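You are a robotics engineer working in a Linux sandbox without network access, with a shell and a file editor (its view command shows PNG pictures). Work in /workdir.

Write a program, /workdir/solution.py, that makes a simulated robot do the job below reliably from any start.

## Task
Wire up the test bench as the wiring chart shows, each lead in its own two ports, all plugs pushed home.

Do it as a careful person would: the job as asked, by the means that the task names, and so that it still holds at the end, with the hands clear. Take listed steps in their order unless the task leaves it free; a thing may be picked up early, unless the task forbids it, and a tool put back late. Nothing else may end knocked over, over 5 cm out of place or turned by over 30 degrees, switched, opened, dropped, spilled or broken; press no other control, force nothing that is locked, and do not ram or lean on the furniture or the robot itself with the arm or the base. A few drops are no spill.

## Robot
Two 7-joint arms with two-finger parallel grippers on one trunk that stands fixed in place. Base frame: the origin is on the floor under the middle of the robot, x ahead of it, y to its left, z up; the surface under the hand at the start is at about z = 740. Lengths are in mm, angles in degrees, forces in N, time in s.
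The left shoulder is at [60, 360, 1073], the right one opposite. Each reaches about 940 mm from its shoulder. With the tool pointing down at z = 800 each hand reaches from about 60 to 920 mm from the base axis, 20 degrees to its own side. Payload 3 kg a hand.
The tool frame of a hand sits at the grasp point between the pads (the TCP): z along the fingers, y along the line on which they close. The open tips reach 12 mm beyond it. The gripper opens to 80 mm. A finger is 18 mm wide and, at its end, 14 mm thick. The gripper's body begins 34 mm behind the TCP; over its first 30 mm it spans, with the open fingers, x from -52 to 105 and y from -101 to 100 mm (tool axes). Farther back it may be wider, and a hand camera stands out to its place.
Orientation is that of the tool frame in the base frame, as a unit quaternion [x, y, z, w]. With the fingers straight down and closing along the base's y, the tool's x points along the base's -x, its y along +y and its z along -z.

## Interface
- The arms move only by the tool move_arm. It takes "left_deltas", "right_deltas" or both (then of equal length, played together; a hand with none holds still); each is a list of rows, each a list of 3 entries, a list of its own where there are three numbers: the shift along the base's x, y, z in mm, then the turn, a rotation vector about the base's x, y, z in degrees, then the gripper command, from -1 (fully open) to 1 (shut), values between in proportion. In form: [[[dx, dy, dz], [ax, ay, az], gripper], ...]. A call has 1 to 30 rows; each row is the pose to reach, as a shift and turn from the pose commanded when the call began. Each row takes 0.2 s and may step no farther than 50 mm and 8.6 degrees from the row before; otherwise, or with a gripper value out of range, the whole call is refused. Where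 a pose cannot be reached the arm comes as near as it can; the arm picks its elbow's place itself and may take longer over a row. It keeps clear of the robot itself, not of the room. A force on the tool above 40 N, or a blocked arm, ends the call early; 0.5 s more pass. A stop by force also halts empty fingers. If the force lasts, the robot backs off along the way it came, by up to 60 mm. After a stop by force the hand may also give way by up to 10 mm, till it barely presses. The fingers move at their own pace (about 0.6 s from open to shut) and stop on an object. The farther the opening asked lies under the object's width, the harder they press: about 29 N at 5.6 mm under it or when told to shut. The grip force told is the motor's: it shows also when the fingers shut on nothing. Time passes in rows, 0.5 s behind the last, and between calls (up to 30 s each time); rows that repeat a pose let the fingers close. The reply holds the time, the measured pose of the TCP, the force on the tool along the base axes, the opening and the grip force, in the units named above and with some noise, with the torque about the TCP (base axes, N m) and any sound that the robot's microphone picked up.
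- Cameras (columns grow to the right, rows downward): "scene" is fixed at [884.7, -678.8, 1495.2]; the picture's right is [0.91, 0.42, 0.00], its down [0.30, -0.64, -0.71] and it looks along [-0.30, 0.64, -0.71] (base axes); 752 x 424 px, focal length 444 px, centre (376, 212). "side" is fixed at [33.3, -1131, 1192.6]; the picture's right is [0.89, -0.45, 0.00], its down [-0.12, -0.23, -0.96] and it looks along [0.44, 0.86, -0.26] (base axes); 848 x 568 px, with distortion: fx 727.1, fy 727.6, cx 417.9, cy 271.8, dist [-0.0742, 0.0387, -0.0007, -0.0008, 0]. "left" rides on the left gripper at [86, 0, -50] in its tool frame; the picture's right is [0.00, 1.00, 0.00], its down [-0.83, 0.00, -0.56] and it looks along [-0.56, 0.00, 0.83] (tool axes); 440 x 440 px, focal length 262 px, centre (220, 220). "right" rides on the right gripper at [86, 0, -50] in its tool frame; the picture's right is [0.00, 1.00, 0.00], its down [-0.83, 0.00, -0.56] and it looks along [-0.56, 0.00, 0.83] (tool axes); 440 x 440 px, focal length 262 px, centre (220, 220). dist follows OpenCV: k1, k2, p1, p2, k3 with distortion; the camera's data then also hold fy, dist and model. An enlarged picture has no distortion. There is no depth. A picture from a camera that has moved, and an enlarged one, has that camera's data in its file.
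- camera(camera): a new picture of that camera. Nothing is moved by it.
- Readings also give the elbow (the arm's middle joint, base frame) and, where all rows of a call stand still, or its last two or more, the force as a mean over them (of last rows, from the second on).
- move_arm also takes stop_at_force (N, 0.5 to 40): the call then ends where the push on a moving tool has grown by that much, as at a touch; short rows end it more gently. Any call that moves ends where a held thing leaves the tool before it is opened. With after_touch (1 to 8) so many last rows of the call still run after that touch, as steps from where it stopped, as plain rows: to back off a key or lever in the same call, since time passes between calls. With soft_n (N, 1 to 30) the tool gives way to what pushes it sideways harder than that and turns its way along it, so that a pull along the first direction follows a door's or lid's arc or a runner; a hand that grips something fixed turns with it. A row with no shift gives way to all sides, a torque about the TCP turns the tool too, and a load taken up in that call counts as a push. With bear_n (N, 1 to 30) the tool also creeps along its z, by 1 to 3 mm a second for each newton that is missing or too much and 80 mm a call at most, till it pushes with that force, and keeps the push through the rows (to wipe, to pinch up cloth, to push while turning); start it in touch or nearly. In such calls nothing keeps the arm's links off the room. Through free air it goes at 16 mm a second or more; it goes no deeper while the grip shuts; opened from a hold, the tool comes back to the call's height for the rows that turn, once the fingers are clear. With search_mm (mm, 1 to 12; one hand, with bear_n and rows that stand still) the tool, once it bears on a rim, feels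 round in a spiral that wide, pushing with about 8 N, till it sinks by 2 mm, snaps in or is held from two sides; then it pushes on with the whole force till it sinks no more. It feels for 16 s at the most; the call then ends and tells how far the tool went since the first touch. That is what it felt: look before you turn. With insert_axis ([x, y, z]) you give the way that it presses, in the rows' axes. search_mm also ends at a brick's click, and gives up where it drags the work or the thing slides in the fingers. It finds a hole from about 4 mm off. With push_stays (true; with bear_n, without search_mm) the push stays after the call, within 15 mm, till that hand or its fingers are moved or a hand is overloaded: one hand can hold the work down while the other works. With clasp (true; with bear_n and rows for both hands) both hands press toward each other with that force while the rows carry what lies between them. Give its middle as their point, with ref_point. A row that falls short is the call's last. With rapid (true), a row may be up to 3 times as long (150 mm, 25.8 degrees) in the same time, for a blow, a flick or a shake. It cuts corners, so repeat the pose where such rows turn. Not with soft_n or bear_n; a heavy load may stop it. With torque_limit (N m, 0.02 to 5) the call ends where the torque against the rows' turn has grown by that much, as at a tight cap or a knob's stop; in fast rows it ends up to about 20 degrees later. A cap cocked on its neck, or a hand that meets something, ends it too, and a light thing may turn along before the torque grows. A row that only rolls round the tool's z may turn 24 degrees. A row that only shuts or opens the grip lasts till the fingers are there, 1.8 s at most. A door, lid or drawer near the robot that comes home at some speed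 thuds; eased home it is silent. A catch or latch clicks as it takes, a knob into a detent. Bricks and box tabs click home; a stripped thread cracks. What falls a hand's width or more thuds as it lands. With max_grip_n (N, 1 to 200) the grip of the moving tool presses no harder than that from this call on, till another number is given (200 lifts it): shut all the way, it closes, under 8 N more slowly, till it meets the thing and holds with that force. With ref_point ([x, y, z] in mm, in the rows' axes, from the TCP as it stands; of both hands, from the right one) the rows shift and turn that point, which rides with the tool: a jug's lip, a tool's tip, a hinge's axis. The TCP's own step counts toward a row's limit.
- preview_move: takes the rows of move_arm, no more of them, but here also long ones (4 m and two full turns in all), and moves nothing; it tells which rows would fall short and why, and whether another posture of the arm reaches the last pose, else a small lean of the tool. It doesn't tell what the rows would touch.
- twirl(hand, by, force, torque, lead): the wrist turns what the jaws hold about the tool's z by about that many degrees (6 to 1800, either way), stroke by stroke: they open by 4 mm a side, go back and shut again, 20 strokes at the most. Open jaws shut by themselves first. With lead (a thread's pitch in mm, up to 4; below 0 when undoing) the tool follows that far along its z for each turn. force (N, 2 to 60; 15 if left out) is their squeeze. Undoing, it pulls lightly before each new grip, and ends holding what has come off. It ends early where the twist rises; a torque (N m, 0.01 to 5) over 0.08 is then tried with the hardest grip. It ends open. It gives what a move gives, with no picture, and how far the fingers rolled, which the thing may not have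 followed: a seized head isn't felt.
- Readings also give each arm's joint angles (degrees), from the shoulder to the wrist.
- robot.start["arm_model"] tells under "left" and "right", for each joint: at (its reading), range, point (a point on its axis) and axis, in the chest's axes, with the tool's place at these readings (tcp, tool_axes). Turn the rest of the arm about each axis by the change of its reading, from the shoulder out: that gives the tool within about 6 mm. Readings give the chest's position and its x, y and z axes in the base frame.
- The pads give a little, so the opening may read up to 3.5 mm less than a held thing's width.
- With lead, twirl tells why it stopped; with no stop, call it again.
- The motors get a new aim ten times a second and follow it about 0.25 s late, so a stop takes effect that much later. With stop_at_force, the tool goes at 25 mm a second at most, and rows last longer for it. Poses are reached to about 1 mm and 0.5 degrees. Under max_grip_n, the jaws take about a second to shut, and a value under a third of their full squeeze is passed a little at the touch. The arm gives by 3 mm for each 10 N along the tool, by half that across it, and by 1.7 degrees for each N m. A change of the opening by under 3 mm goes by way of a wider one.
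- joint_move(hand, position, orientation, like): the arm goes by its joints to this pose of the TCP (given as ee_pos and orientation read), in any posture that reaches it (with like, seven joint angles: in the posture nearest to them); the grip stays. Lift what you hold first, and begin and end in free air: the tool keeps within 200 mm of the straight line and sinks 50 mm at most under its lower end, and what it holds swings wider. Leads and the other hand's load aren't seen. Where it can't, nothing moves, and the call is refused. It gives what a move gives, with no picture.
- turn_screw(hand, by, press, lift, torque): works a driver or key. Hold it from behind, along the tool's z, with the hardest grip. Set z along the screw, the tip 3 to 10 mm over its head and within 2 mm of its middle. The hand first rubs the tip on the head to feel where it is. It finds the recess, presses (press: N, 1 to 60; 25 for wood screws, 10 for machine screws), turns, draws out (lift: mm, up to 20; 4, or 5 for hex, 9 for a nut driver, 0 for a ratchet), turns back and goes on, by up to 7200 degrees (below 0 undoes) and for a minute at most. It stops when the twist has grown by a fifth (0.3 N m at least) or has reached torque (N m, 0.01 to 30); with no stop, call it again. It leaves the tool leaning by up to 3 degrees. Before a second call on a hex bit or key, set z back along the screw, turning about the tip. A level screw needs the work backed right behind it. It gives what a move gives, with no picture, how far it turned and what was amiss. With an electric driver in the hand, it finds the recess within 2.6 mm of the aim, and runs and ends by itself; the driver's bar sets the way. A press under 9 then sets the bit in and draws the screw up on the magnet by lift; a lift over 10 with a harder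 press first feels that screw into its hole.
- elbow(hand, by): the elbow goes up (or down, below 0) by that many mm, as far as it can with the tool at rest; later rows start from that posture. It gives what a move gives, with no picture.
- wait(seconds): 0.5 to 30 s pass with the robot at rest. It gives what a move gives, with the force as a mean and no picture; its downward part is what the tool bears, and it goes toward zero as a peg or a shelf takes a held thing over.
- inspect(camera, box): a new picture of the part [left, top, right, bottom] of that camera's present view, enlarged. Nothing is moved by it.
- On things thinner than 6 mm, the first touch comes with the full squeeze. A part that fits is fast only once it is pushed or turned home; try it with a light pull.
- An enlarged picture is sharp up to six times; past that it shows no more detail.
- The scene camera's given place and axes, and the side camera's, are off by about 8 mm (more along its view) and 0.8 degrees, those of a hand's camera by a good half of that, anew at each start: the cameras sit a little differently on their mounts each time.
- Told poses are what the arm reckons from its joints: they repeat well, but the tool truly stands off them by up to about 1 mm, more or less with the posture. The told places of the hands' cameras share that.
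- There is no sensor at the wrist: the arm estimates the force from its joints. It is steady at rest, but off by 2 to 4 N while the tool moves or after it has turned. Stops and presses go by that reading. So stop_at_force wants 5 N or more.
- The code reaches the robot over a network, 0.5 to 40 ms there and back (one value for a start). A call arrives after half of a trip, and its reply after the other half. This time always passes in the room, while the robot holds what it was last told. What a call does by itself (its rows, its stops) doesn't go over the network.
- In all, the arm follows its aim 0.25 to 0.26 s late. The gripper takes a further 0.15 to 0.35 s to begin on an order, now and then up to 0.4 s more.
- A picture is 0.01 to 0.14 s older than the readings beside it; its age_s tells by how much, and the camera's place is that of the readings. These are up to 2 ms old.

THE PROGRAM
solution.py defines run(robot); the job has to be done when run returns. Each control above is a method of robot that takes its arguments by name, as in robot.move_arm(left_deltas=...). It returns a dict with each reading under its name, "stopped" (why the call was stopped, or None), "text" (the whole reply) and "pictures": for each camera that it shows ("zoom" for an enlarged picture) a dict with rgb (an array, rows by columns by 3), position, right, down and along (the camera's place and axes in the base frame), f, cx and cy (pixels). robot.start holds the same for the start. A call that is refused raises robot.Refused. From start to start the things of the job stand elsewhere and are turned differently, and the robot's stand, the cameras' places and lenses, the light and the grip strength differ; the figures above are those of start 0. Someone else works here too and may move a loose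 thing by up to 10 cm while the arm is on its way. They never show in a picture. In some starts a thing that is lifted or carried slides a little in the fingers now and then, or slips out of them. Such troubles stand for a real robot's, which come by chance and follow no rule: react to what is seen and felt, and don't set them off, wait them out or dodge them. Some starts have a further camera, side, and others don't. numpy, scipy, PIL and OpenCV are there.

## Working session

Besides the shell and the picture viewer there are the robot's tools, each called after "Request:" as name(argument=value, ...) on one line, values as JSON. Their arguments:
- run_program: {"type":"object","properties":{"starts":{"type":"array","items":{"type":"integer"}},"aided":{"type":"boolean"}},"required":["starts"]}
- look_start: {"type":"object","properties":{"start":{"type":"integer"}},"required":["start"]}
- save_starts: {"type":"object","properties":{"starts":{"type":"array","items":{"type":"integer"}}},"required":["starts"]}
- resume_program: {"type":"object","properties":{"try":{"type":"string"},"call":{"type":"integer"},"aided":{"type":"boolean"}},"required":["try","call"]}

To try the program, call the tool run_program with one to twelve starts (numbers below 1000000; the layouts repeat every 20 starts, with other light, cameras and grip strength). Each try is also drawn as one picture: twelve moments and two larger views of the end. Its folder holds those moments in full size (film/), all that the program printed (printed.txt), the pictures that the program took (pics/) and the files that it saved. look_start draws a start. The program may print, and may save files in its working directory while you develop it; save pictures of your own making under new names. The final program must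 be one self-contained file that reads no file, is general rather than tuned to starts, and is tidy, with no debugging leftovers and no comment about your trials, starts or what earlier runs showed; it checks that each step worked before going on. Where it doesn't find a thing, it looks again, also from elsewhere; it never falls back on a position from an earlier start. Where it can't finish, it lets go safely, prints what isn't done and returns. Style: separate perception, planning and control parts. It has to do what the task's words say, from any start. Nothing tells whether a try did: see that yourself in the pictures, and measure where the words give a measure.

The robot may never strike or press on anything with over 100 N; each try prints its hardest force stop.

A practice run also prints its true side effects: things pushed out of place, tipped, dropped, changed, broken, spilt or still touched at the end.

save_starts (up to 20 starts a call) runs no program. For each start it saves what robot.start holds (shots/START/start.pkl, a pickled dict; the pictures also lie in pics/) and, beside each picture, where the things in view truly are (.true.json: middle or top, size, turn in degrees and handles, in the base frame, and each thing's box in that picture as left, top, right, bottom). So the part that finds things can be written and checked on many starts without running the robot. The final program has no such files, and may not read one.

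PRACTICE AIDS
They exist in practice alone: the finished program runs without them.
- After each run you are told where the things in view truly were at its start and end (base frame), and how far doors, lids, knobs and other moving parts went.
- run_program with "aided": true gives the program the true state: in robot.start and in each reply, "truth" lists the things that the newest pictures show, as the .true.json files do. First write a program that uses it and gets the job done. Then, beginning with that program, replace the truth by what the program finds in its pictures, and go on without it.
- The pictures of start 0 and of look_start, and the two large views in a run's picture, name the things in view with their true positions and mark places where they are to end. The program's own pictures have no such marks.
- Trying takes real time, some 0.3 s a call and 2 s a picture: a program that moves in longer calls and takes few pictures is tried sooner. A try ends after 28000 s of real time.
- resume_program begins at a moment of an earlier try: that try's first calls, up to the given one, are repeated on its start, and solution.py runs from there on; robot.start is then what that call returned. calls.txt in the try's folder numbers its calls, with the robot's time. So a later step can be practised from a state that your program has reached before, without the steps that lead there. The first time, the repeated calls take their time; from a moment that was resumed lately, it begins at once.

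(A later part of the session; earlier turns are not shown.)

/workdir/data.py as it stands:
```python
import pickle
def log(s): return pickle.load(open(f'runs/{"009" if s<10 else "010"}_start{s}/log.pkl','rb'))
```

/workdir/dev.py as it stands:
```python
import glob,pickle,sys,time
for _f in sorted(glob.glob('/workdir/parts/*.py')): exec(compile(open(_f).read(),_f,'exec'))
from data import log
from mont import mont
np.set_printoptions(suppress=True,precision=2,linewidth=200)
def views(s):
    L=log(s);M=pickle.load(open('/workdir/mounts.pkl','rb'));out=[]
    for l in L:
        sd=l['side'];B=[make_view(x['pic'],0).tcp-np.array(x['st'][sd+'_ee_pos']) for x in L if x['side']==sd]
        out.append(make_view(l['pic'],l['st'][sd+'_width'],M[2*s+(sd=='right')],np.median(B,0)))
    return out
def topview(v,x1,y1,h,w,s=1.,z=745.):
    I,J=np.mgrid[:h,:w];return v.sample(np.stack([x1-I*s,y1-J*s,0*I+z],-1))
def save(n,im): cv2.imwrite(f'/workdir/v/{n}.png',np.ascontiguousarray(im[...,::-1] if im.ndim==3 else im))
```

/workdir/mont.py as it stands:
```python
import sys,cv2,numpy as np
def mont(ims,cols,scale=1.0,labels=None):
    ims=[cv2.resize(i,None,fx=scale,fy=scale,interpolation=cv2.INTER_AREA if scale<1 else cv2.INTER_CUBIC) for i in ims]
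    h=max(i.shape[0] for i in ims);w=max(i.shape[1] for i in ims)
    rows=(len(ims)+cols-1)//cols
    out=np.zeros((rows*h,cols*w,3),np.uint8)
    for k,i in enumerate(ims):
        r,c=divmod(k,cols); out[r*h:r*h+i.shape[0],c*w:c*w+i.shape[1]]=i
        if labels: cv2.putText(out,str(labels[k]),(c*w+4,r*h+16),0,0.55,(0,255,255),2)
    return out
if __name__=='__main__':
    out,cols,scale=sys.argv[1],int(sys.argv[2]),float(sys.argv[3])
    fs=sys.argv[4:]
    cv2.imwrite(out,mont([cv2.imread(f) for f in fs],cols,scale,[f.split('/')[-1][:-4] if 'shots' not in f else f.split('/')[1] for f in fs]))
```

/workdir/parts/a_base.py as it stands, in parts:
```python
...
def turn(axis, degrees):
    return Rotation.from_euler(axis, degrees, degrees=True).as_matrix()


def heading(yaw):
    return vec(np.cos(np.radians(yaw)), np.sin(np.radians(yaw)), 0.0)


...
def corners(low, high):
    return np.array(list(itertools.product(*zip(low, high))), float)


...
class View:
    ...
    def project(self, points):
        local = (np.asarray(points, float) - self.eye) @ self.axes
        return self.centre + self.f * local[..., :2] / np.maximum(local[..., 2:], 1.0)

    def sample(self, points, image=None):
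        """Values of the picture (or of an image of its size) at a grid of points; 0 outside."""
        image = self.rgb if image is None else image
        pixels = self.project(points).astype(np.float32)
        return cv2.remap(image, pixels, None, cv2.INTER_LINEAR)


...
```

```bash
cd /workdir; python3 - <<'E'
import pickle
for r in ('006','007'):
    L=pickle.load(open(f'runs/{r}_start0/log.pkl','rb'))
    for i,l in enumerate(L):
        sd=l['side']
        if sd not in('left','right'): continue
        print(r,i,sd,l['st'][sd+'_ee_pos'],l['st'][sd+'_width'],[(t['name'][:3],t['centre'],t.get('foot_top_z'),t['tilt']) for t in (l.get('truth') or []) if 'plug' in t['name'] and t['centre'][2]>752])
E
cut -c1-110 runs/006_start0/printed.txt | head -50
```

```text
006 0 left [659.0, 174.9, 754.1] 30.4 []
006 1 left [659.1, 174.9, 783.8] 9.7 [('red', [660.0, 175.0, 776.0], [770.0, 781.0], 90)]
006 2 left [684.9, 149.8, 776.4] 9.7 [('red', [686.0, 150.0, 768.0], [762.0, 774.0], 90)]
006 3 left [706.5, 150.1, 778.3] 9.7 [('red', [708.0, 150.0, 770.0], [764.0, 776.0], 91)]
006 4 left [706.6, 150.0, 827.8] 23.8 [('red', [707.0, 150.0, 770.0], [764.0, 776.0], 91)]
006 5 left [616.7, 9.4, 754.3] 29.6 [('red', [707.0, 150.0, 770.0], [764.0, 776.0], 91)]
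006 6 left [615.9, 9.9, 783.6] 9.7 [('red', [707.0, 150.0, 770.0], [764.0, 776.0], 91), ('blu', [618.0, 10.0, 775.0], [770.0, 781.0], 90)]
006 7 left [684.5, 91.8, 778.0] 9.7 [('red', [707.0, 150.0, 770.0], [764.0, 776.0], 91), ('blu', [686.0, 92.0, 769.0], [764.0, 775.0], 90)]
006 8 left [705.7, 90.0, 778.7] 9.7 [('red', [707.0, 150.0, 770.0], [764.0, 776.0], 91), ('blu', [707.0, 90.0, 770.0], [764.0, 776.0], 89)]
006 9 left [705.5, 89.9, 828.5] 23.8 [('red', [707.0, 150.0, 770.0], [764.0, 776.0], 91), ('blu', [707.0, 90.0, 770.0], [764.0, 776.0], 89)]
006 10 right [644.7, -172.2, 753.8] 33.4 [('red', [707.0, 150.0, 770.0], [764.0, 776.0], 91), ('blu', [707.0, 90.0, 770.0], [764.0, 776.0], 89)]
006 11 right [644.1, -172.5, 783.4] 15.2 [('red', [707.0, 150.0, 770.0], [764.0, 776.0], 91), ('blu', [707.0, 90.0, 770.0], [764.0, 776.0], 89), ('whi', [645.0, -173.0, 774.0], [770.0, 778.0], 90)]
006 12 right [686.5, -153.4, 778.2] 15.0 [('red', [707.0, 150.0, 770.0], [764.0, 776.0], 91), ('blu', [707.0, 90.0, 770.0], [764.0, 776.0], 89), ('whi', [687.0, -154.0, 768.0], [762.0, 774.0], 95)]
006 13 right [704.9, -152.5, 778.8] 15.0 [('red', [707.0, 150.0, 770.0], [764.0, 776.0], 91), ('blu', [707.0, 90.0, 770.0], [764.0, 776.0], 89), ('whi', [705.0, -152.0, 769.0], [763.0, 775.0], 94)]
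006 14 right [704.5, -152.0, 828.5] 28.1 [('red', [707.0, 150.0, 770.0], [764.0, 776.0], 91), ('blu', [707.0, 90.0, 770.0], [764.0, 776.0], 89), ('whi', [705.0, -152.0, 769.0], [763.0, 775.0], 94)]
006 15 right [664.4, -227.8, 753.5] 30.0 [('red', [707.0, 150.0, 770.0], [764.0, 776.0], 91), ('blu', [707.0, 90.0, 770.0], [764.0, 776.0], 89), ('whi', [705.0, -152.0, 769.0], [763.0, 775.0], 94)]
006 16 right [663.1, -228.1, 783.9] 11.2 [('red', [707.0, 150.0, 770.0], [764.0, 776.0], 91), ('blu', [707.0, 90.0, 770.0], [764.0, 776.0], 89), ('whi', [705.0, -152.0, 769.0], [763.0, 775.0], 94), ('whi', [664.0, -228.0, 774.0], [771.0, 778.0], 91)]
006 17 right [691.7, -321.2, 778.2] 11.2 [('red', [707.0, 150.0, 770.0], [764.0, 776.0], 91), ('blu', [707.0, 90.0, 770.0], [764.0, 776.0], 89), ('whi', [705.0, -152.0, 769.0], [763.0, 775.0], 94), ('whi', [692.0, -321.0, 768.0], [764.0, 772.0], 91)]
006 18 right [706.7, -319.5, 778.8] 11.2 [('red', [707.0, 150.0, 770.0], [764.0, 776.0], 91), ('blu', [707.0, 90.0, 770.0], [764.0, 776.0], 89), ('whi', [705.0, -152.0, 769.0], [763.0, 775.0], 94), ('whi', [707.0, -320.0, 769.0], [765.0, 772.0], 90)]
006 19 right [702.7, -319.8, 828.2] 24.3 [('red', [707.0, 150.0, 770.0], [764.0, 776.0], 91), ('blu', [707.0, 90.0, 770.0], [764.0, 776.0], 89), ('whi', [705.0, -152.0, 769.0], [763.0, 775.0], 94), ('whi', [703.0, -320.0, 769.0], [765.0, 772.0], 90)]
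007 0 left [652.5, 298.1, 830.2] 30.0 []
007 1 left [651.5, 297.6, 756.3] 30.0 []
007 2 left [652.0, 297.7, 785.8] 9.9 [('bla', [656.0, 299.0, 775.0], [769.0, 781.0], 90)]
007 3 left [634.0, 318.6, 782.3] 9.9 [('bla', [638.0, 319.0, 771.0], [765.0, 777.0], 90)]
007 4 left [681.9, 319.7, 780.5] 9.9 [('bla', [686.0, 320.0, 769.0], [763.0, 775.0], 90)]
007 5 left [703.4, 319.9, 781.3] 9.9 [('bla', [707.0, 320.0, 770.0], [764.0, 776.0], 89)]
007 7 left [667.5, 319.5, 827.9] 23.9 [('bla', [707.0, 320.0, 770.0], [764.0, 776.0], 89)]
007 8 left [589.2, 54.0, 830.6] 29.8 [('bla', [707.0, 320.0, 770.0], [764.0, 776.0], 89)]
007 9 left [589.0, 52.8, 757.0] 29.8 [('bla', [707.0, 320.0, 770.0], [764.0, 776.0], 89)]
007 10 left [588.7, 53.8, 786.7] 9.7 [('bla', [707.0, 320.0, 770.0], [764.0, 776.0], 89), ('blu', [594.0, 56.0, 775.0], [770.0, 781.0], 90)]
007 15 left [717.3, -35.3, 839.2] 9.7 [('bla', [707.0, 320.0, 770.0], [764.0, 776.0], 89), ('blu', [728.0, -36.0, 833.0], [808.0, 857.0], 1)]
007 16 left [718.1, -36.2, 809.7] 9.7 [('bla', [707.0, 320.0, 770.0], [764.0, 776.0], 89), ('blu', [729.0, -36.0, 803.0], [779.0, 828.0], 1)]
007 21 right [626.4, -107.9, 829.2] 30.2 [('bla', [707.0, 320.0, 770.0], [764.0, 776.0], 89), ('blu', [729.0, -34.0, 783.0], [758.0, 807.0], 1)]
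007 22 right [626.4, -106.5, 772.4] 30.2 [('bla', [707.0, 320.0, 770.0], [764.0, 776.0], 89), ('blu', [729.0, -34.0, 783.0], [758.0, 807.0], 1)]
007 23 right [626.3, -106.9, 802.4] 2.5 [('bla', [707.0, 320.0, 770.0], [764.0, 776.0], 89), ('blu', [729.0, -34.0, 783.0], [758.0, 807.0], 0)]
007 28 right [702.1, -68.2, 839.6] 2.5 [('bla', [707.0, 320.0, 770.0], [764.0, 776.0], 89), ('blu', [729.0, -34.0, 783.0], [758.0, 807.0], 0)]
007 29 right [702.8, -67.4, 808.9] 2.5 [('bla', [707.0, 320.0, 770.0], [764.0, 776.0], 89), ('blu', [729.0, -34.0, 783.0], [758.0, 807.0], 0)]
above t 3.1 [659.4 174.4 760.5] F [0.2 0.6 1.8] T [-0.13, 0.05, -0.05] w 30.4 0.1 []
touch t 4.6 [659.1 175.  752.9] F [-0.2 -0.5  0.9] T [0.07, -0.02, 0.11] w 30.4 0.0 ['stops so far: 1, the har
up t 5.3 [659.  174.9 754.1] F [0.  0.4 0. ] T [-0.09, 0.07, 0.15] w 30.4 0.1 ['stops so far: 1, the hardest a
grip t 6.4 [659.  174.9 754.1] F [ 0.4 -0.8  0. ] T [-0.02, 0.04, 0.19] w 9.7 28.7 ['stops so far: 1, the hard
lift t 7.1 [659.1 174.9 783.8] F [ 0.8 -1.3 -2.8] T [0.33, 0.07, 0.12] w 9.7 29.1 ['stops so far: 1, the harde
pre t 9.3 [684.9 149.8 776.4] F [-0.3 -0.1 -1.9] T [0.08, -0.05, -0.17] w 9.7 29.3 ['stops so far: 1, the hard
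search t 15.6 [706.5 150.1 778.3] F [-1.3 -1.1 -1.7] T [0.07, 0.04, 0.12] w 9.7 28.6 ['the left tool went sinc
wait t 16.6 [706.5 150.1 778.3] F [-1.  -1.  -2.2] T [0.07, -0.02, 0.11] w 9.7 29.5 ['stops so far: 1, the har
pull t 17.9 [706.5 150.1 778.3] F [ 1.3 -0.4  0.2] T [0.01, 0.08, -0.03] w 9.7 29.0 ['stops so far: 1, the har
above t 22.2 [617.2   9.1 760.8] F [4.  0.  1.9] T [0.12, 0.51, 0.1] w 29.6 0.1 ['stops so far: 1, the hardest
touch t 23.9 [616.9   9.4 753.1] F [-1.7 -0.5  0. ] T [0.07, -0.33, -0.04] w 29.6 0.0 ['stops so far: 1, the h
up t 24.6 [616.7   9.4 754.3] F [-1.6  0.1 -1.3] T [0.03, -0.33, -0.16] w 29.6 0.1 ['stops so far: 1, the hard
grip t 25.7 [616.7   9.4 754.3] F [-2.6  0.9 -0.4] T [-0.12, -0.34, -0.21] w 9.7 29.0 ['stops so far: 1, the h
lift t 26.4 [615.9   9.9 783.6] F [-1.4 -0.6 -0.7] T [0.12, -0.27, -0.13] w 9.7 28.5 ['stops so far: 1, the ha
pre t 29.1 [684.5  91.8 778. ] F [-2.7  0.1 -0.5] T [-0.03, -0.5, -0.14] w 9.7 29.1 ['stops so far: 1, the har
search t 34.2 [705.7  90.  778.7] F [-4.7 -1.2  0.7] T [0.03, -0.69, 0.01] w 9.7 28.7 ['the left tool went sin
wait t 35.3 [705.7  90.  778.7] F [-4.3 -0.8  0.3] T [-0.02, -0.72, -0.01] w 9.7 28.9 ['stops so far: 1, the h
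pull t 36.5 [705.7  90.  778.7] F [ 0.3  0.6 -0.2] T [-0.1, 0.03, 0.03] w 9.7 28.6 ['stops so far: 1, the hard
above t 44.3 [ 643.7 -171.7  760.4] F [ 1.4 -0.6 -0.7] T [0.16, 0.12, 0.03] w 33.4 0.0 ['stops so far: 1, the 
touch t 46.2 [ 644.4 -172.4  752.5] F [-0.6  3.5  0.6] T [-0.35, -0.02, 0.09] w 33.4 0.1 ['stops so far: 1, th
up t 46.9 [ 644.7 -172.2  753.8] F [-1.4  3.4 -1.4] T [-0.25, -0.15, 0.05] w 33.4 0.0 ['stops so far: 1, the h
grip t 47.8 [ 644.7 -172.2  753.7] F [-1.9  1.8 -0.6] T [-0.11, -0.12, 0.02] w 15.2 29.9 ['stops so far: 1, th
lift t 48.5 [ 644.1 -172.5  783.4] F [-0.5  2.6 -0.5] T [-0.29, 0.02, -0.02] w 15.2 29.2 ['stops so far: 1, th
pre t 50.7 [ 686.5 -153.4  778.2] F [-0.9  0.9 -0.9] T [-0.11, -0.06, 0.08] w 15.0 28.9 ['stops so far: 1, the
search t 54.8 [ 704.9 -152.5  778.8] F [-1.4  1.2  0.7] T [-0.33, 0.05, -0.09] w 15.0 28.4 ['the right tool we
wait t 55.8 [ 704.9 -152.5  778.8] F [-0.7  1.6  0.1] T [-0.32, 0.08, -0.1] w 15.0 29.5 ['stops so far: 1, the
pull t 57.1 [ 704.8 -152.5  778.8] F [-1.2  0.4  0. ] T [-0.04, -0.18, 0.09] w 15.0 28.7 ['stops so far: 1, th
above t 61.7 [ 664.9 -228.5  759.9] F [-1.3 -0.3  0.7] T [0.12, -0.18, 0.01] w 30.0 0.0 ['stops so far: 1, the
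touch t 63.5 [ 664.  -227.8  752.6] F [ 0.8 -0.6  0.4] T [0.0, 0.01, 0.1] w 30.0 0.1 ['stops so far: 1, the ha
up t 64.3 [ 664.4 -227.8  753.5] F [-0.3 -0.5 -0.7] T [0.03, 0.05, 0.02] w 30.0 0.1 ['stops so far: 1, the har
grip t 65.4 [ 664.4 -227.9  753.5] F [-0.5  1.3 -0.3] T [-0.15, -0.01, 0.09] w 11.2 28.4 ['stops so far: 1, th
lift t 66.2 [ 663.1 -228.1  783.9] F [-1.  -1.8 -3.1] T [0.21, -0.07, -0.07] w 11.2 28.9 ['stops so far: 1, th
pre t 68.8 [ 691.7 -321.2  778.2] F [ 0.3  0.5 -0.3] T [-0.02, 0.12, 0.02] w 11.2 29.4 ['stops so far: 1, the 
search t 72.9 [ 706.7 -319.5  778.8] F [-2.8  0.9  0.5] T [0.0, -0.02, 0.02] w 11.2 29.4 ['the right tool went
wait t 73.9 [ 706.7 -319.5  778.8] F [-2.   0.6  0.5] T [-0.07, 0.0, 0.01] w 11.2 29.0 ['stops so far: 1, the 
pull t 75.2 [ 703.2 -319.7  778.8] F [ 1.4 -0.2  0.5] T [0.19, -0.02, 0.0] w 11.2 28.9 ['stops so far: 1, the 
```

```bash
cd /workdir; cat > t5.py <<'E'
from dev import *
import json
T={}
def plugs(s):
    d={}
    for l in log(s):
        for t in l['truth'] or []:
            if 'plug' in t['name']: d[(t['name'].split()[0],round(t['centre'][0]/8),round(t['centre'][1]/8))]=t
    out=[]
    for t in d.values():
        if not any(np.hypot(*(np.array(t['centre'][:2])-o['centre'][:2]))<6 for o in out): out.append(t)
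    return out
if __name__=='__main__':
  S={}
  for s in range(20):
    V=views(s);P=plugs(s);T[s]=P
    for k in (0,1,6,7):
        v=V[k];bg=cv2.medianBlur(v.rgb,41).astype(np.float32)
        for t in P:
            c=np.array(t['centre'],float)+[0,0,.5];u=v.project(c)
            if (u<20).any() or (u>420).any(): continue
            d=heading(t['yaw']+90);pts=(c+np.linspace(-8,6,8)[:,None]*d)[None]+np.array([-1.5,0,1.5])[:,None,None]*np.cross(UP,d)
            a=v.sample(pts).astype(float).mean((0,1));b=v.sample(pts,bg).mean((0,1))
            S.setdefault(t['name'],[]).append(np.r_[np.log((a+8)/(b+8)),a,b])
    print(s,len(P),sorted(set(t['name'][:-5] for t in P)))
  pickle.dump(T,open('truth.pkl','wb'))
  for k,v in S.items():
    v=np.array(v);f=np.c_[v[:,0]-v[:,1],v[:,2]-v[:,1],v[:,1]]
    print(k,len(v),np.percentile(f,[5,50,95],axis=0).T.round(2).tolist(),np.median(v[:,3:],0).round())
E
python3 t5.py
```

```text
0 10 ['black', 'blue', 'red', 'white', 'yellow']
1 10 ['black', 'blue', 'red', 'white', 'yellow']
2 10 ['black', 'blue', 'red', 'white', 'yellow']
3 10 ['black', 'blue', 'red', 'white', 'yellow']
4 10 ['black', 'blue', 'red', 'white', 'yellow']
5 10 ['black', 'blue', 'red', 'white', 'yellow']
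6 10 ['black', 'blue', 'red', 'white', 'yellow']
7 10 ['black', 'blue', 'red', 'white', 'yellow']
8 10 ['black', 'blue', 'red', 'white', 'yellow']
9 10 ['black', 'blue', 'red', 'white', 'yellow']
10 10 ['black', 'blue', 'red', 'white', 'yellow']
11 10 ['black', 'blue', 'red', 'white', 'yellow']
12 10 ['black', 'blue', 'red', 'white', 'yellow']
13 10 ['black', 'blue', 'red', 'white', 'yellow']
14 10 ['black', 'blue', 'red', 'white', 'yellow']
15 10 ['black', 'blue', 'red', 'white', 'yellow']
16 10 ['black', 'blue', 'red', 'white', 'yellow']
17 10 ['black', 'blue', 'red', 'white', 'yellow']
18 10 ['black', 'blue', 'red', 'white', 'yellow']
19 10 ['black', 'blue', 'red', 'white', 'yellow']
black plug 55 [[0.2, 0.25, 0.27], [0.1, 0.12, 0.13], [-1.02, -0.83, -0.6]] [ 48.  49.  47.  94. 127. 109.]
red plug 82 [[1.08, 1.3, 1.4], [-0.03, -0.0, 0.04], [-0.88, -0.75, -0.53]] [171.  54.  45.  97. 124. 106.]
blue plug 100 [[-0.24, -0.15, -0.04], [0.56, 0.62, 0.68], [-0.43, -0.33, -0.2]] [ 55.  87. 154.  96. 128. 111.]
yellow plug 97 [[0.34, 0.43, 0.45], [-1.11, -0.97, -0.78], [0.16, 0.26, 0.35]] [203. 174.  49. 101. 134. 113.]
white plug 99 [[0.24, 0.28, 0.3], [0.07, 0.08, 0.11], [0.34, 0.42, 0.55]] [215. 209. 197. 102. 135. 113.]
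```

```bash
cd /workdir; cat > parts/c_bench.py <<'E'

# ----------------------------------------------------------------------------------------------
# Perception: the devices
# ----------------------------------------------------------------------------------------------

# A device's frame has its origin under the middle of its front, x into it, y left, z as the base.
# A face is its plane ("front", or the height of a top), its extent and its paint, back to front:
# ("rect", colour, y, half width, from, to) or ("disc", colour, y, middle, radius).
DARK, GREY, LIGHT, MAT = (35, 35, 35), (65, 68, 68), (195, 195, 185), (100, 135, 113)
RED, BLUE, YELLOW = (170, 50, 42), (55, 85, 165), (205, 175, 50)


def socket(colour, inner, y):
    return [("disc", colour, y, 770, 7.5), ("disc", inner, y, 770, 4.6), ("disc", DARK, y, 770, 2.3)]


def usb_socket(y):
    return [("rect", (120, 125, 120), y, 7.5, 765.2, 772.8), ("rect", DARK, y, 6.3, 766.4, 771.6),
            ("rect", (110, 115, 110), y, 1.6, 780.5, 787.5)]


def phone(colour, y):
    return [("rect", colour, y, 30, 0, 130), ("rect", DARK, y, 27.3, 3, 127),
            ("rect", (230, 230, 220), y, 18.7, 49, 92), ("rect", (160, 160, 155), y, 11, 57, 84)]


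@dataclass
class Device:
    name: str
    hand: str
    row_y: float
    plane: object
    extent: tuple
    paint: list
    solids: list
    ports: list


DEVICES = [
    Device("supply", "left", 300, "front", (42, 750, 858),
           [("rect", LIGHT, 0, 47, 740, 862), ("rect", (45, 70, 50), 0, 35, 833, 854),
            ("disc", GREY, 32, 817, 8), ("disc", GREY, -32, 817, 8)]
           + socket(DARK, LIGHT, 20) + socket(RED, LIGHT, -20),
           [((0, -48, 740), (140, 48, 863)), ((-13, -41, 811), (0, 41, 829))],
           [("supply -", "banana", (0, 20, 770)), ("supply +", "banana", (0, -20, 770))]),
    Device("tester", "left", 120, "front", (82, 752, 780),
           [("rect", GREY, 0, 88, 740, 797)] + socket(DARK, (90, 92, 92), 68)
           + socket(RED, (90, 92, 92), 30) + socket(BLUE, (90, 92, 92), -30)
           + socket(YELLOW, (90, 92, 92), -68),
           [((0, -89, 740), (90, 89, 798)), ((35, -60, 798), (82, 60, 809))],
           [("tester IN-", "banana", (0, 68, 770)), ("tester IN+", "banana", (0, 30, 770)),
            ("tester LO", "banana", (0, -30, 770)), ("tester HI", "banana", (0, -68, 770))]),
    Device("meter", "left", -50, 772.0, (39, -13, 142),
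           [("rect", YELLOW, 0, 40, -14, 143), ("rect", BLUE, 0, 34.5, -9.5, 138),
            ("rect", (175, 185, 160), 0, 28, 98, 130), ("disc", GREY, 0, 61, 20.5),
            ("disc", (115, 160, 215), 16, 11, 8.5), ("disc", YELLOW, -16, 11, 8.5),
            ("disc", DARK, 16, 11, 2.3), ("disc", DARK, -16, 11, 2.3)],
           [((-18, -42, 740), (145, 42, 772.5)), ((39, -22, 772), (83, 22, 788))],
           [("meter COM", "banana", (11, 16, 772)), ("meter V", "banana", (11, -16, 772))]),
    Device("charger", "right", -190, "front", (55, 756, 790),
           [("rect", (45, 50, 48), 0, 59, 740, 793)] + usb_socket(38) + usb_socket(0) + usb_socket(-38),
           [((0, -60, 740), (70, 60, 795))],
           [("charger 1", "usb-a", (0, 38, 769)), ("charger 2", "usb-a", (0, 0, 769)),
            ("charger 3", "usb-a", (0, -38, 769))]),
    Device("phones", "right", -390, 773.5, (100, 0, 100),
           [("rect", (160, 158, 148), 0, 105, -10, 140)] + phone((200, 145, 160), 70)
           + phone((50, 130, 135), 0) + phone((195, 175, 100), -70),
           [((0, -107, 740), (145, 107, 777))],
           [("phone A", "usb-c", (0, 70, 769)), ("phone B", "usb-c", (0, 0, 769)),
            ("phone C", "usb-c", (0, -70, 769))])]


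@dataclass
class Frame:
    """A place on the table and a turn about the vertical."""
    origin: np.ndarray
    yaw: float

    def to_base(self, points):
        return np.asarray(points, float) @ turn("z", self.yaw).T + self.origin

    def to_local(self, points):
        return (np.asarray(points, float) - self.origin) @ turn("z", self.yaw)


def fill_hull(image, pixels, value=1):
    hull = cv2.convexHull(np.round(np.clip(pixels, -4000, 4000) * 16).astype(np.int32))
    cv2.fillConvexPoly(image, hull, value, shift=4)


def open_area(view):
    """1 where the picture shows the room, 0 where it shows the hand."""
    area = np.ones(view.rgb.shape[:2], np.float32)
    half = view.width / 2
    pieces = [corners((-52, -104, -55), (24, 104, -32))]
    for side in (-1, 1):
        pad = corners((-10, half - 1, -5), (10.5, half + 16, 13.5))
        stem = np.r_[corners((-11, half + 6, -6), (12, half + 18, -2)),
                     corners((-16, half + 12, -36), (16, half + 42, -30))]
        pieces += [pad * vec(1, side, 1), stem * vec(1, side, 1)]
    for piece in pieces:
        fill_hull(area, view.project(piece @ view.tool.T + view.tcp), 0)
    return area


def face_grid(device, step, margin=(0, 0)):
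    """Points that cover a device's face (device frame), with their two coordinates in it."""
    half, low, high = device.extent
    across, along = np.meshgrid(np.arange(-half - margin[1] * step, half + margin[1] * step + 1e-6, step),
                                np.arange(low - margin[0] * step, high + margin[0] * step + 1e-6, step))
    if device.plane == "front":
        return np.stack([0 * across, across, along], -1), across, along
    return np.stack([along, across, 0 * across + device.plane], -1), across, along


def face_template(device, step):
    _, across, along = face_grid(device, step)
    canvas = np.zeros(across.shape + (3,), np.float32)
    for shape, colour, y, *size in device.paint:
        if shape == "rect":
            inside = np.minimum(size[0] - np.abs(across - y), np.minimum(along - size[1], size[2] - along))
        else:
            inside = size[1] - np.hypot(across - y, along - size[0])
        canvas += np.clip(inside / step + 0.5, 0, 1)[..., None] * (colour - canvas)
    return canvas


def band_pass(image, valid, step):
    def blur(sigma):
        weight = cv2.GaussianBlur(valid, (0, 0), sigma)[..., None]
        return cv2.GaussianBlur(image * valid[..., None], (0, 0), sigma) / np.maximum(weight, 1e-3)
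    return ((blur(1.2) - blur(9.0 / step)) * valid[..., None]).astype(np.float32)


def match_device(view, device, guess, reach, step):
    """(score, frame) of the best match of a device's face within reach (x, y) of a guess."""
    margin = np.round(vec(*reach) / step).astype(int)
    points = guess.to_base(face_grid(device, step, margin)[0])
    valid = (view.sample(points, open_area(view)) > 0.99).astype(np.float32)
    seen = band_pass(view.sample(points).astype(np.float32), valid, step)
    template = face_template(device, step)
    template = band_pass(template, np.ones(template.shape[:2], np.float32), step)
    energy = cv2.matchTemplate((seen ** 2).sum(2), np.ones(template.shape[:2], np.float32), cv2.TM_CCORR)
    score = (cv2.matchTemplate(seen, template, cv2.TM_CCORR)
             / np.sqrt((np.maximum(energy, 0) + template.size) * (template ** 2).sum()))
    peak = np.array(np.unravel_index(score.argmax(), score.shape))
    along, across = (peak - margin) * step
    port = np.mean([place for _, _, place in device.ports], axis=0)
    if device.plane != "front":
        return float(score.max()), Frame(guess.to_base((along, across, 0)), guess.yaw)
    ray = guess.to_base(port + (0, across, along)) - view.eye
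    found = view.eye + ray * (port[2] - view.eye[2]) / ray[2]
    return float(score.max()), Frame(guess.origin + found - guess.to_base(port), guess.yaw)


def find_row(view):
    """The frame of the row of devices, from the meter's face; None if that isn't in view."""
    meter = next(device for device in DEVICES if device.name == "meter")
    ahead = view.eye + view.axes[:, 2] * (meter.plane - view.eye[2]) / view.axes[2, 2]
    matches = [match_device(view, meter, Frame(ahead * vec(1, 1, 0), yaw), (300, 340), 2.0)
               for yaw in range(-12, 13, 3)]
    score, frame = max(matches, key=lambda match: match[0])
    matches = [match_device(view, meter, Frame(frame.origin, frame.yaw + change), (12, 12), 1.0)
               for change in np.arange(-2, 2.1, 0.5)]
    score, frame = max(matches, key=lambda match: match[0])
    return Frame(frame.to_base((0, -meter.row_y, 0)), frame.yaw) if score > 0.55 else None

E
cat > t6.py <<'E'
from dev import *
rows={}
for s in range(20):
    V=views(s);t=time.time();row=find_row(V[1]);r2=find_row(V[2]);t=time.time()-t;out=[]
    for d in DEVICES:
        g=Frame(row.to_base((0,d.row_y,0)),0);b=[]
        for k in ((0,1) if d.hand=='left' else (6,7)):
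            sc,f=match_device(V[k],d,g,(25,25),.5);b.append((sc,f))
        sc,f=max(b,key=lambda x:x[0]);out.append(np.r_[sc,(f.origin-g.origin)[:2]].round(2 if 0 else 1).tolist())
    rows[s]=row.origin
    print(s,row.origin[:2].round(1),row.yaw,(r2.origin-row.origin)[:2].round(1) if r2 else None,out,round(t,1))
pickle.dump(rows,open('rows.pkl','wb'))
V=views(3);save('a',np.hstack([(v.rgb*(.5+.5*open_area(v)[...,None])).astype(np.uint8)[::-1,::-1] for v in (V[0],V[4],views(8)[6],views(14)[0])]))
E
python3 t6.py
```

```text
0 [718.6   1. ] -0.5 None [[0.7, -3.0, -0.3], [0.8, -2.4, -1.5], [0.8, -0.5, -0.5], [0.5, -3.0, -2.7], [0.9, -2.0, -1.0]] 2.5
1 [767.6 -49.2] 0.0 None [[0.8, -1.4, -0.4], [0.7, -0.7, -1.0], [0.7, 0.5, 0.0], [0.6, -2.8, -2.0], [0.9, -3.0, -0.5]] 2.5
2 [617.   -0.4] 0.0 None [[0.7, 0.4, 0.6], [0.7, 0.0, -0.5], [0.8, 0.5, 0.5], [0.7, 2.1, 1.3], [0.9, 2.0, 1.0]] 2.6
3 [715.8 149.6] 0.0 None [[0.6, -0.6, 0.2], [0.8, -0.6, 1.5], [0.8, -0.5, 0.5], [0.6, 0.6, 0.7], [0.9, 0.0, 2.5]] 2.5
4 [766.1  98.7] 0.0 None [[0.7, 0.0, 0.0], [0.7, -0.7, 1.1], [0.7, -0.5, 0.0], [0.5, -5.0, 0.0], [0.8, -7.0, -1.0]] 2.5
5 [713.7   0. ] 0.5 None [[0.8, 2.4, -0.8], [0.7, 1.8, 1.1], [0.7, -0.5, 0.5], [0.5, -0.6, 0.1], [0.9, -3.0, 0.0]] 2.6
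6 [666.8  48.7] 0.0 None [[0.7, -1.5, -0.4], [0.7, -2.1, 1.8], [0.8, 0.0, 0.0], [0.7, -1.0, -0.1], [0.9, -0.5, 0.0]] 2.5
7 [715.4  99.5] 0.5 None [[0.7, 1.8, -0.3], [0.8, 0.6, -0.7], [0.8, 0.5, 0.5], [0.6, -1.8, -0.9], [0.8, -5.5, -1.0]] 2.6
8 [665.8 148.6] 0.0 None [[0.8, -0.5, 0.2], [0.8, -0.5, -0.9], [0.8, 0.0, 0.5], [0.6, -1.6, 0.3], [0.9, -2.0, -1.5]] 2.6
9 [615.8   2. ] 0.0 None [[0.7, 0.8, -1.9], [0.7, 0.0, -1.5], [0.8, 0.0, 0.0], [0.7, 0.0, -3.5], [0.9, -1.0, -2.0]] 2.6
10 [715.5  99.8] 0.0 None [[0.7, -0.6, -0.7], [0.8, 0.0, 0.5], [0.8, -0.5, 0.0], [0.6, -2.3, -1.0], [0.9, -3.0, -2.0]] 2.7
11 [717.    1.2] -0.5 None [[0.7, -1.8, -0.7], [0.7, -1.8, -1.9], [0.7, 0.5, -0.5], [0.5, 1.8, -2.0], [0.9, 2.0, -1.5]] 2.6
12 [616.4  99. ] 0.0 None [[0.7, -0.4, 0.3], [0.7, -0.8, -1.1], [0.8, 0.0, 0.5], [0.6, -0.9, 1.2], [0.9, -1.0, 0.0]] 2.6
13 [614.3  50.5] 0.0 None [[0.7, 0.0, -1.5], [0.6, -0.4, -2.2], [0.8, 0.5, -0.5], [0.5, 1.7, -0.8], [0.9, 1.5, -1.0]] 2.6
14 [614.    1.4] 0.5 None [[0.7, 1.2, -1.3], [0.7, 0.8, 1.4], [0.8, 0.0, 0.5], [0.6, -0.4, -2.4], [0.9, -3.0, -1.0]] 2.7
15 [711.8   1.8] 0.5 None [[0.8, 2.4, -1.8], [0.7, 2.4, 1.4], [0.7, 0.5, 0.5], [0.5, 4.2, -2.1], [0.9, 2.0, -1.0]] 2.8
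16 [714.6 -48.3] 0.0 None [[0.7, 0.0, -0.5], [0.7, 0.0, 1.5], [0.7, 0.0, 0.0], [0.5, 2.4, -1.9], [0.9, 2.0, -1.0]] 2.6
17 [668.   50.9] 0.0 None [[0.7, -1.6, -1.0], [0.8, -1.5, -1.2], [0.8, -0.5, 0.0], [0.6, -2.6, -3.2], [0.9, -3.5, -2.0]] 2.6
18 [617.2  -0.6] 0.5 None [[0.7, 1.6, 0.2], [0.7, 0.8, 1.9], [0.8, 0.5, 0.5], [0.5, -1.7, 0.1], [0.9, -3.0, 1.0]] 2.6
19 [617.9  99.3] 0.0 None [[0.7, 0.0, -0.5], [0.7, 0.0, 0.5], [0.8, 0.5, -0.5], [0.6, 0.0, 0.5], [0.9, 0.0, -0.5]] 2.6
```

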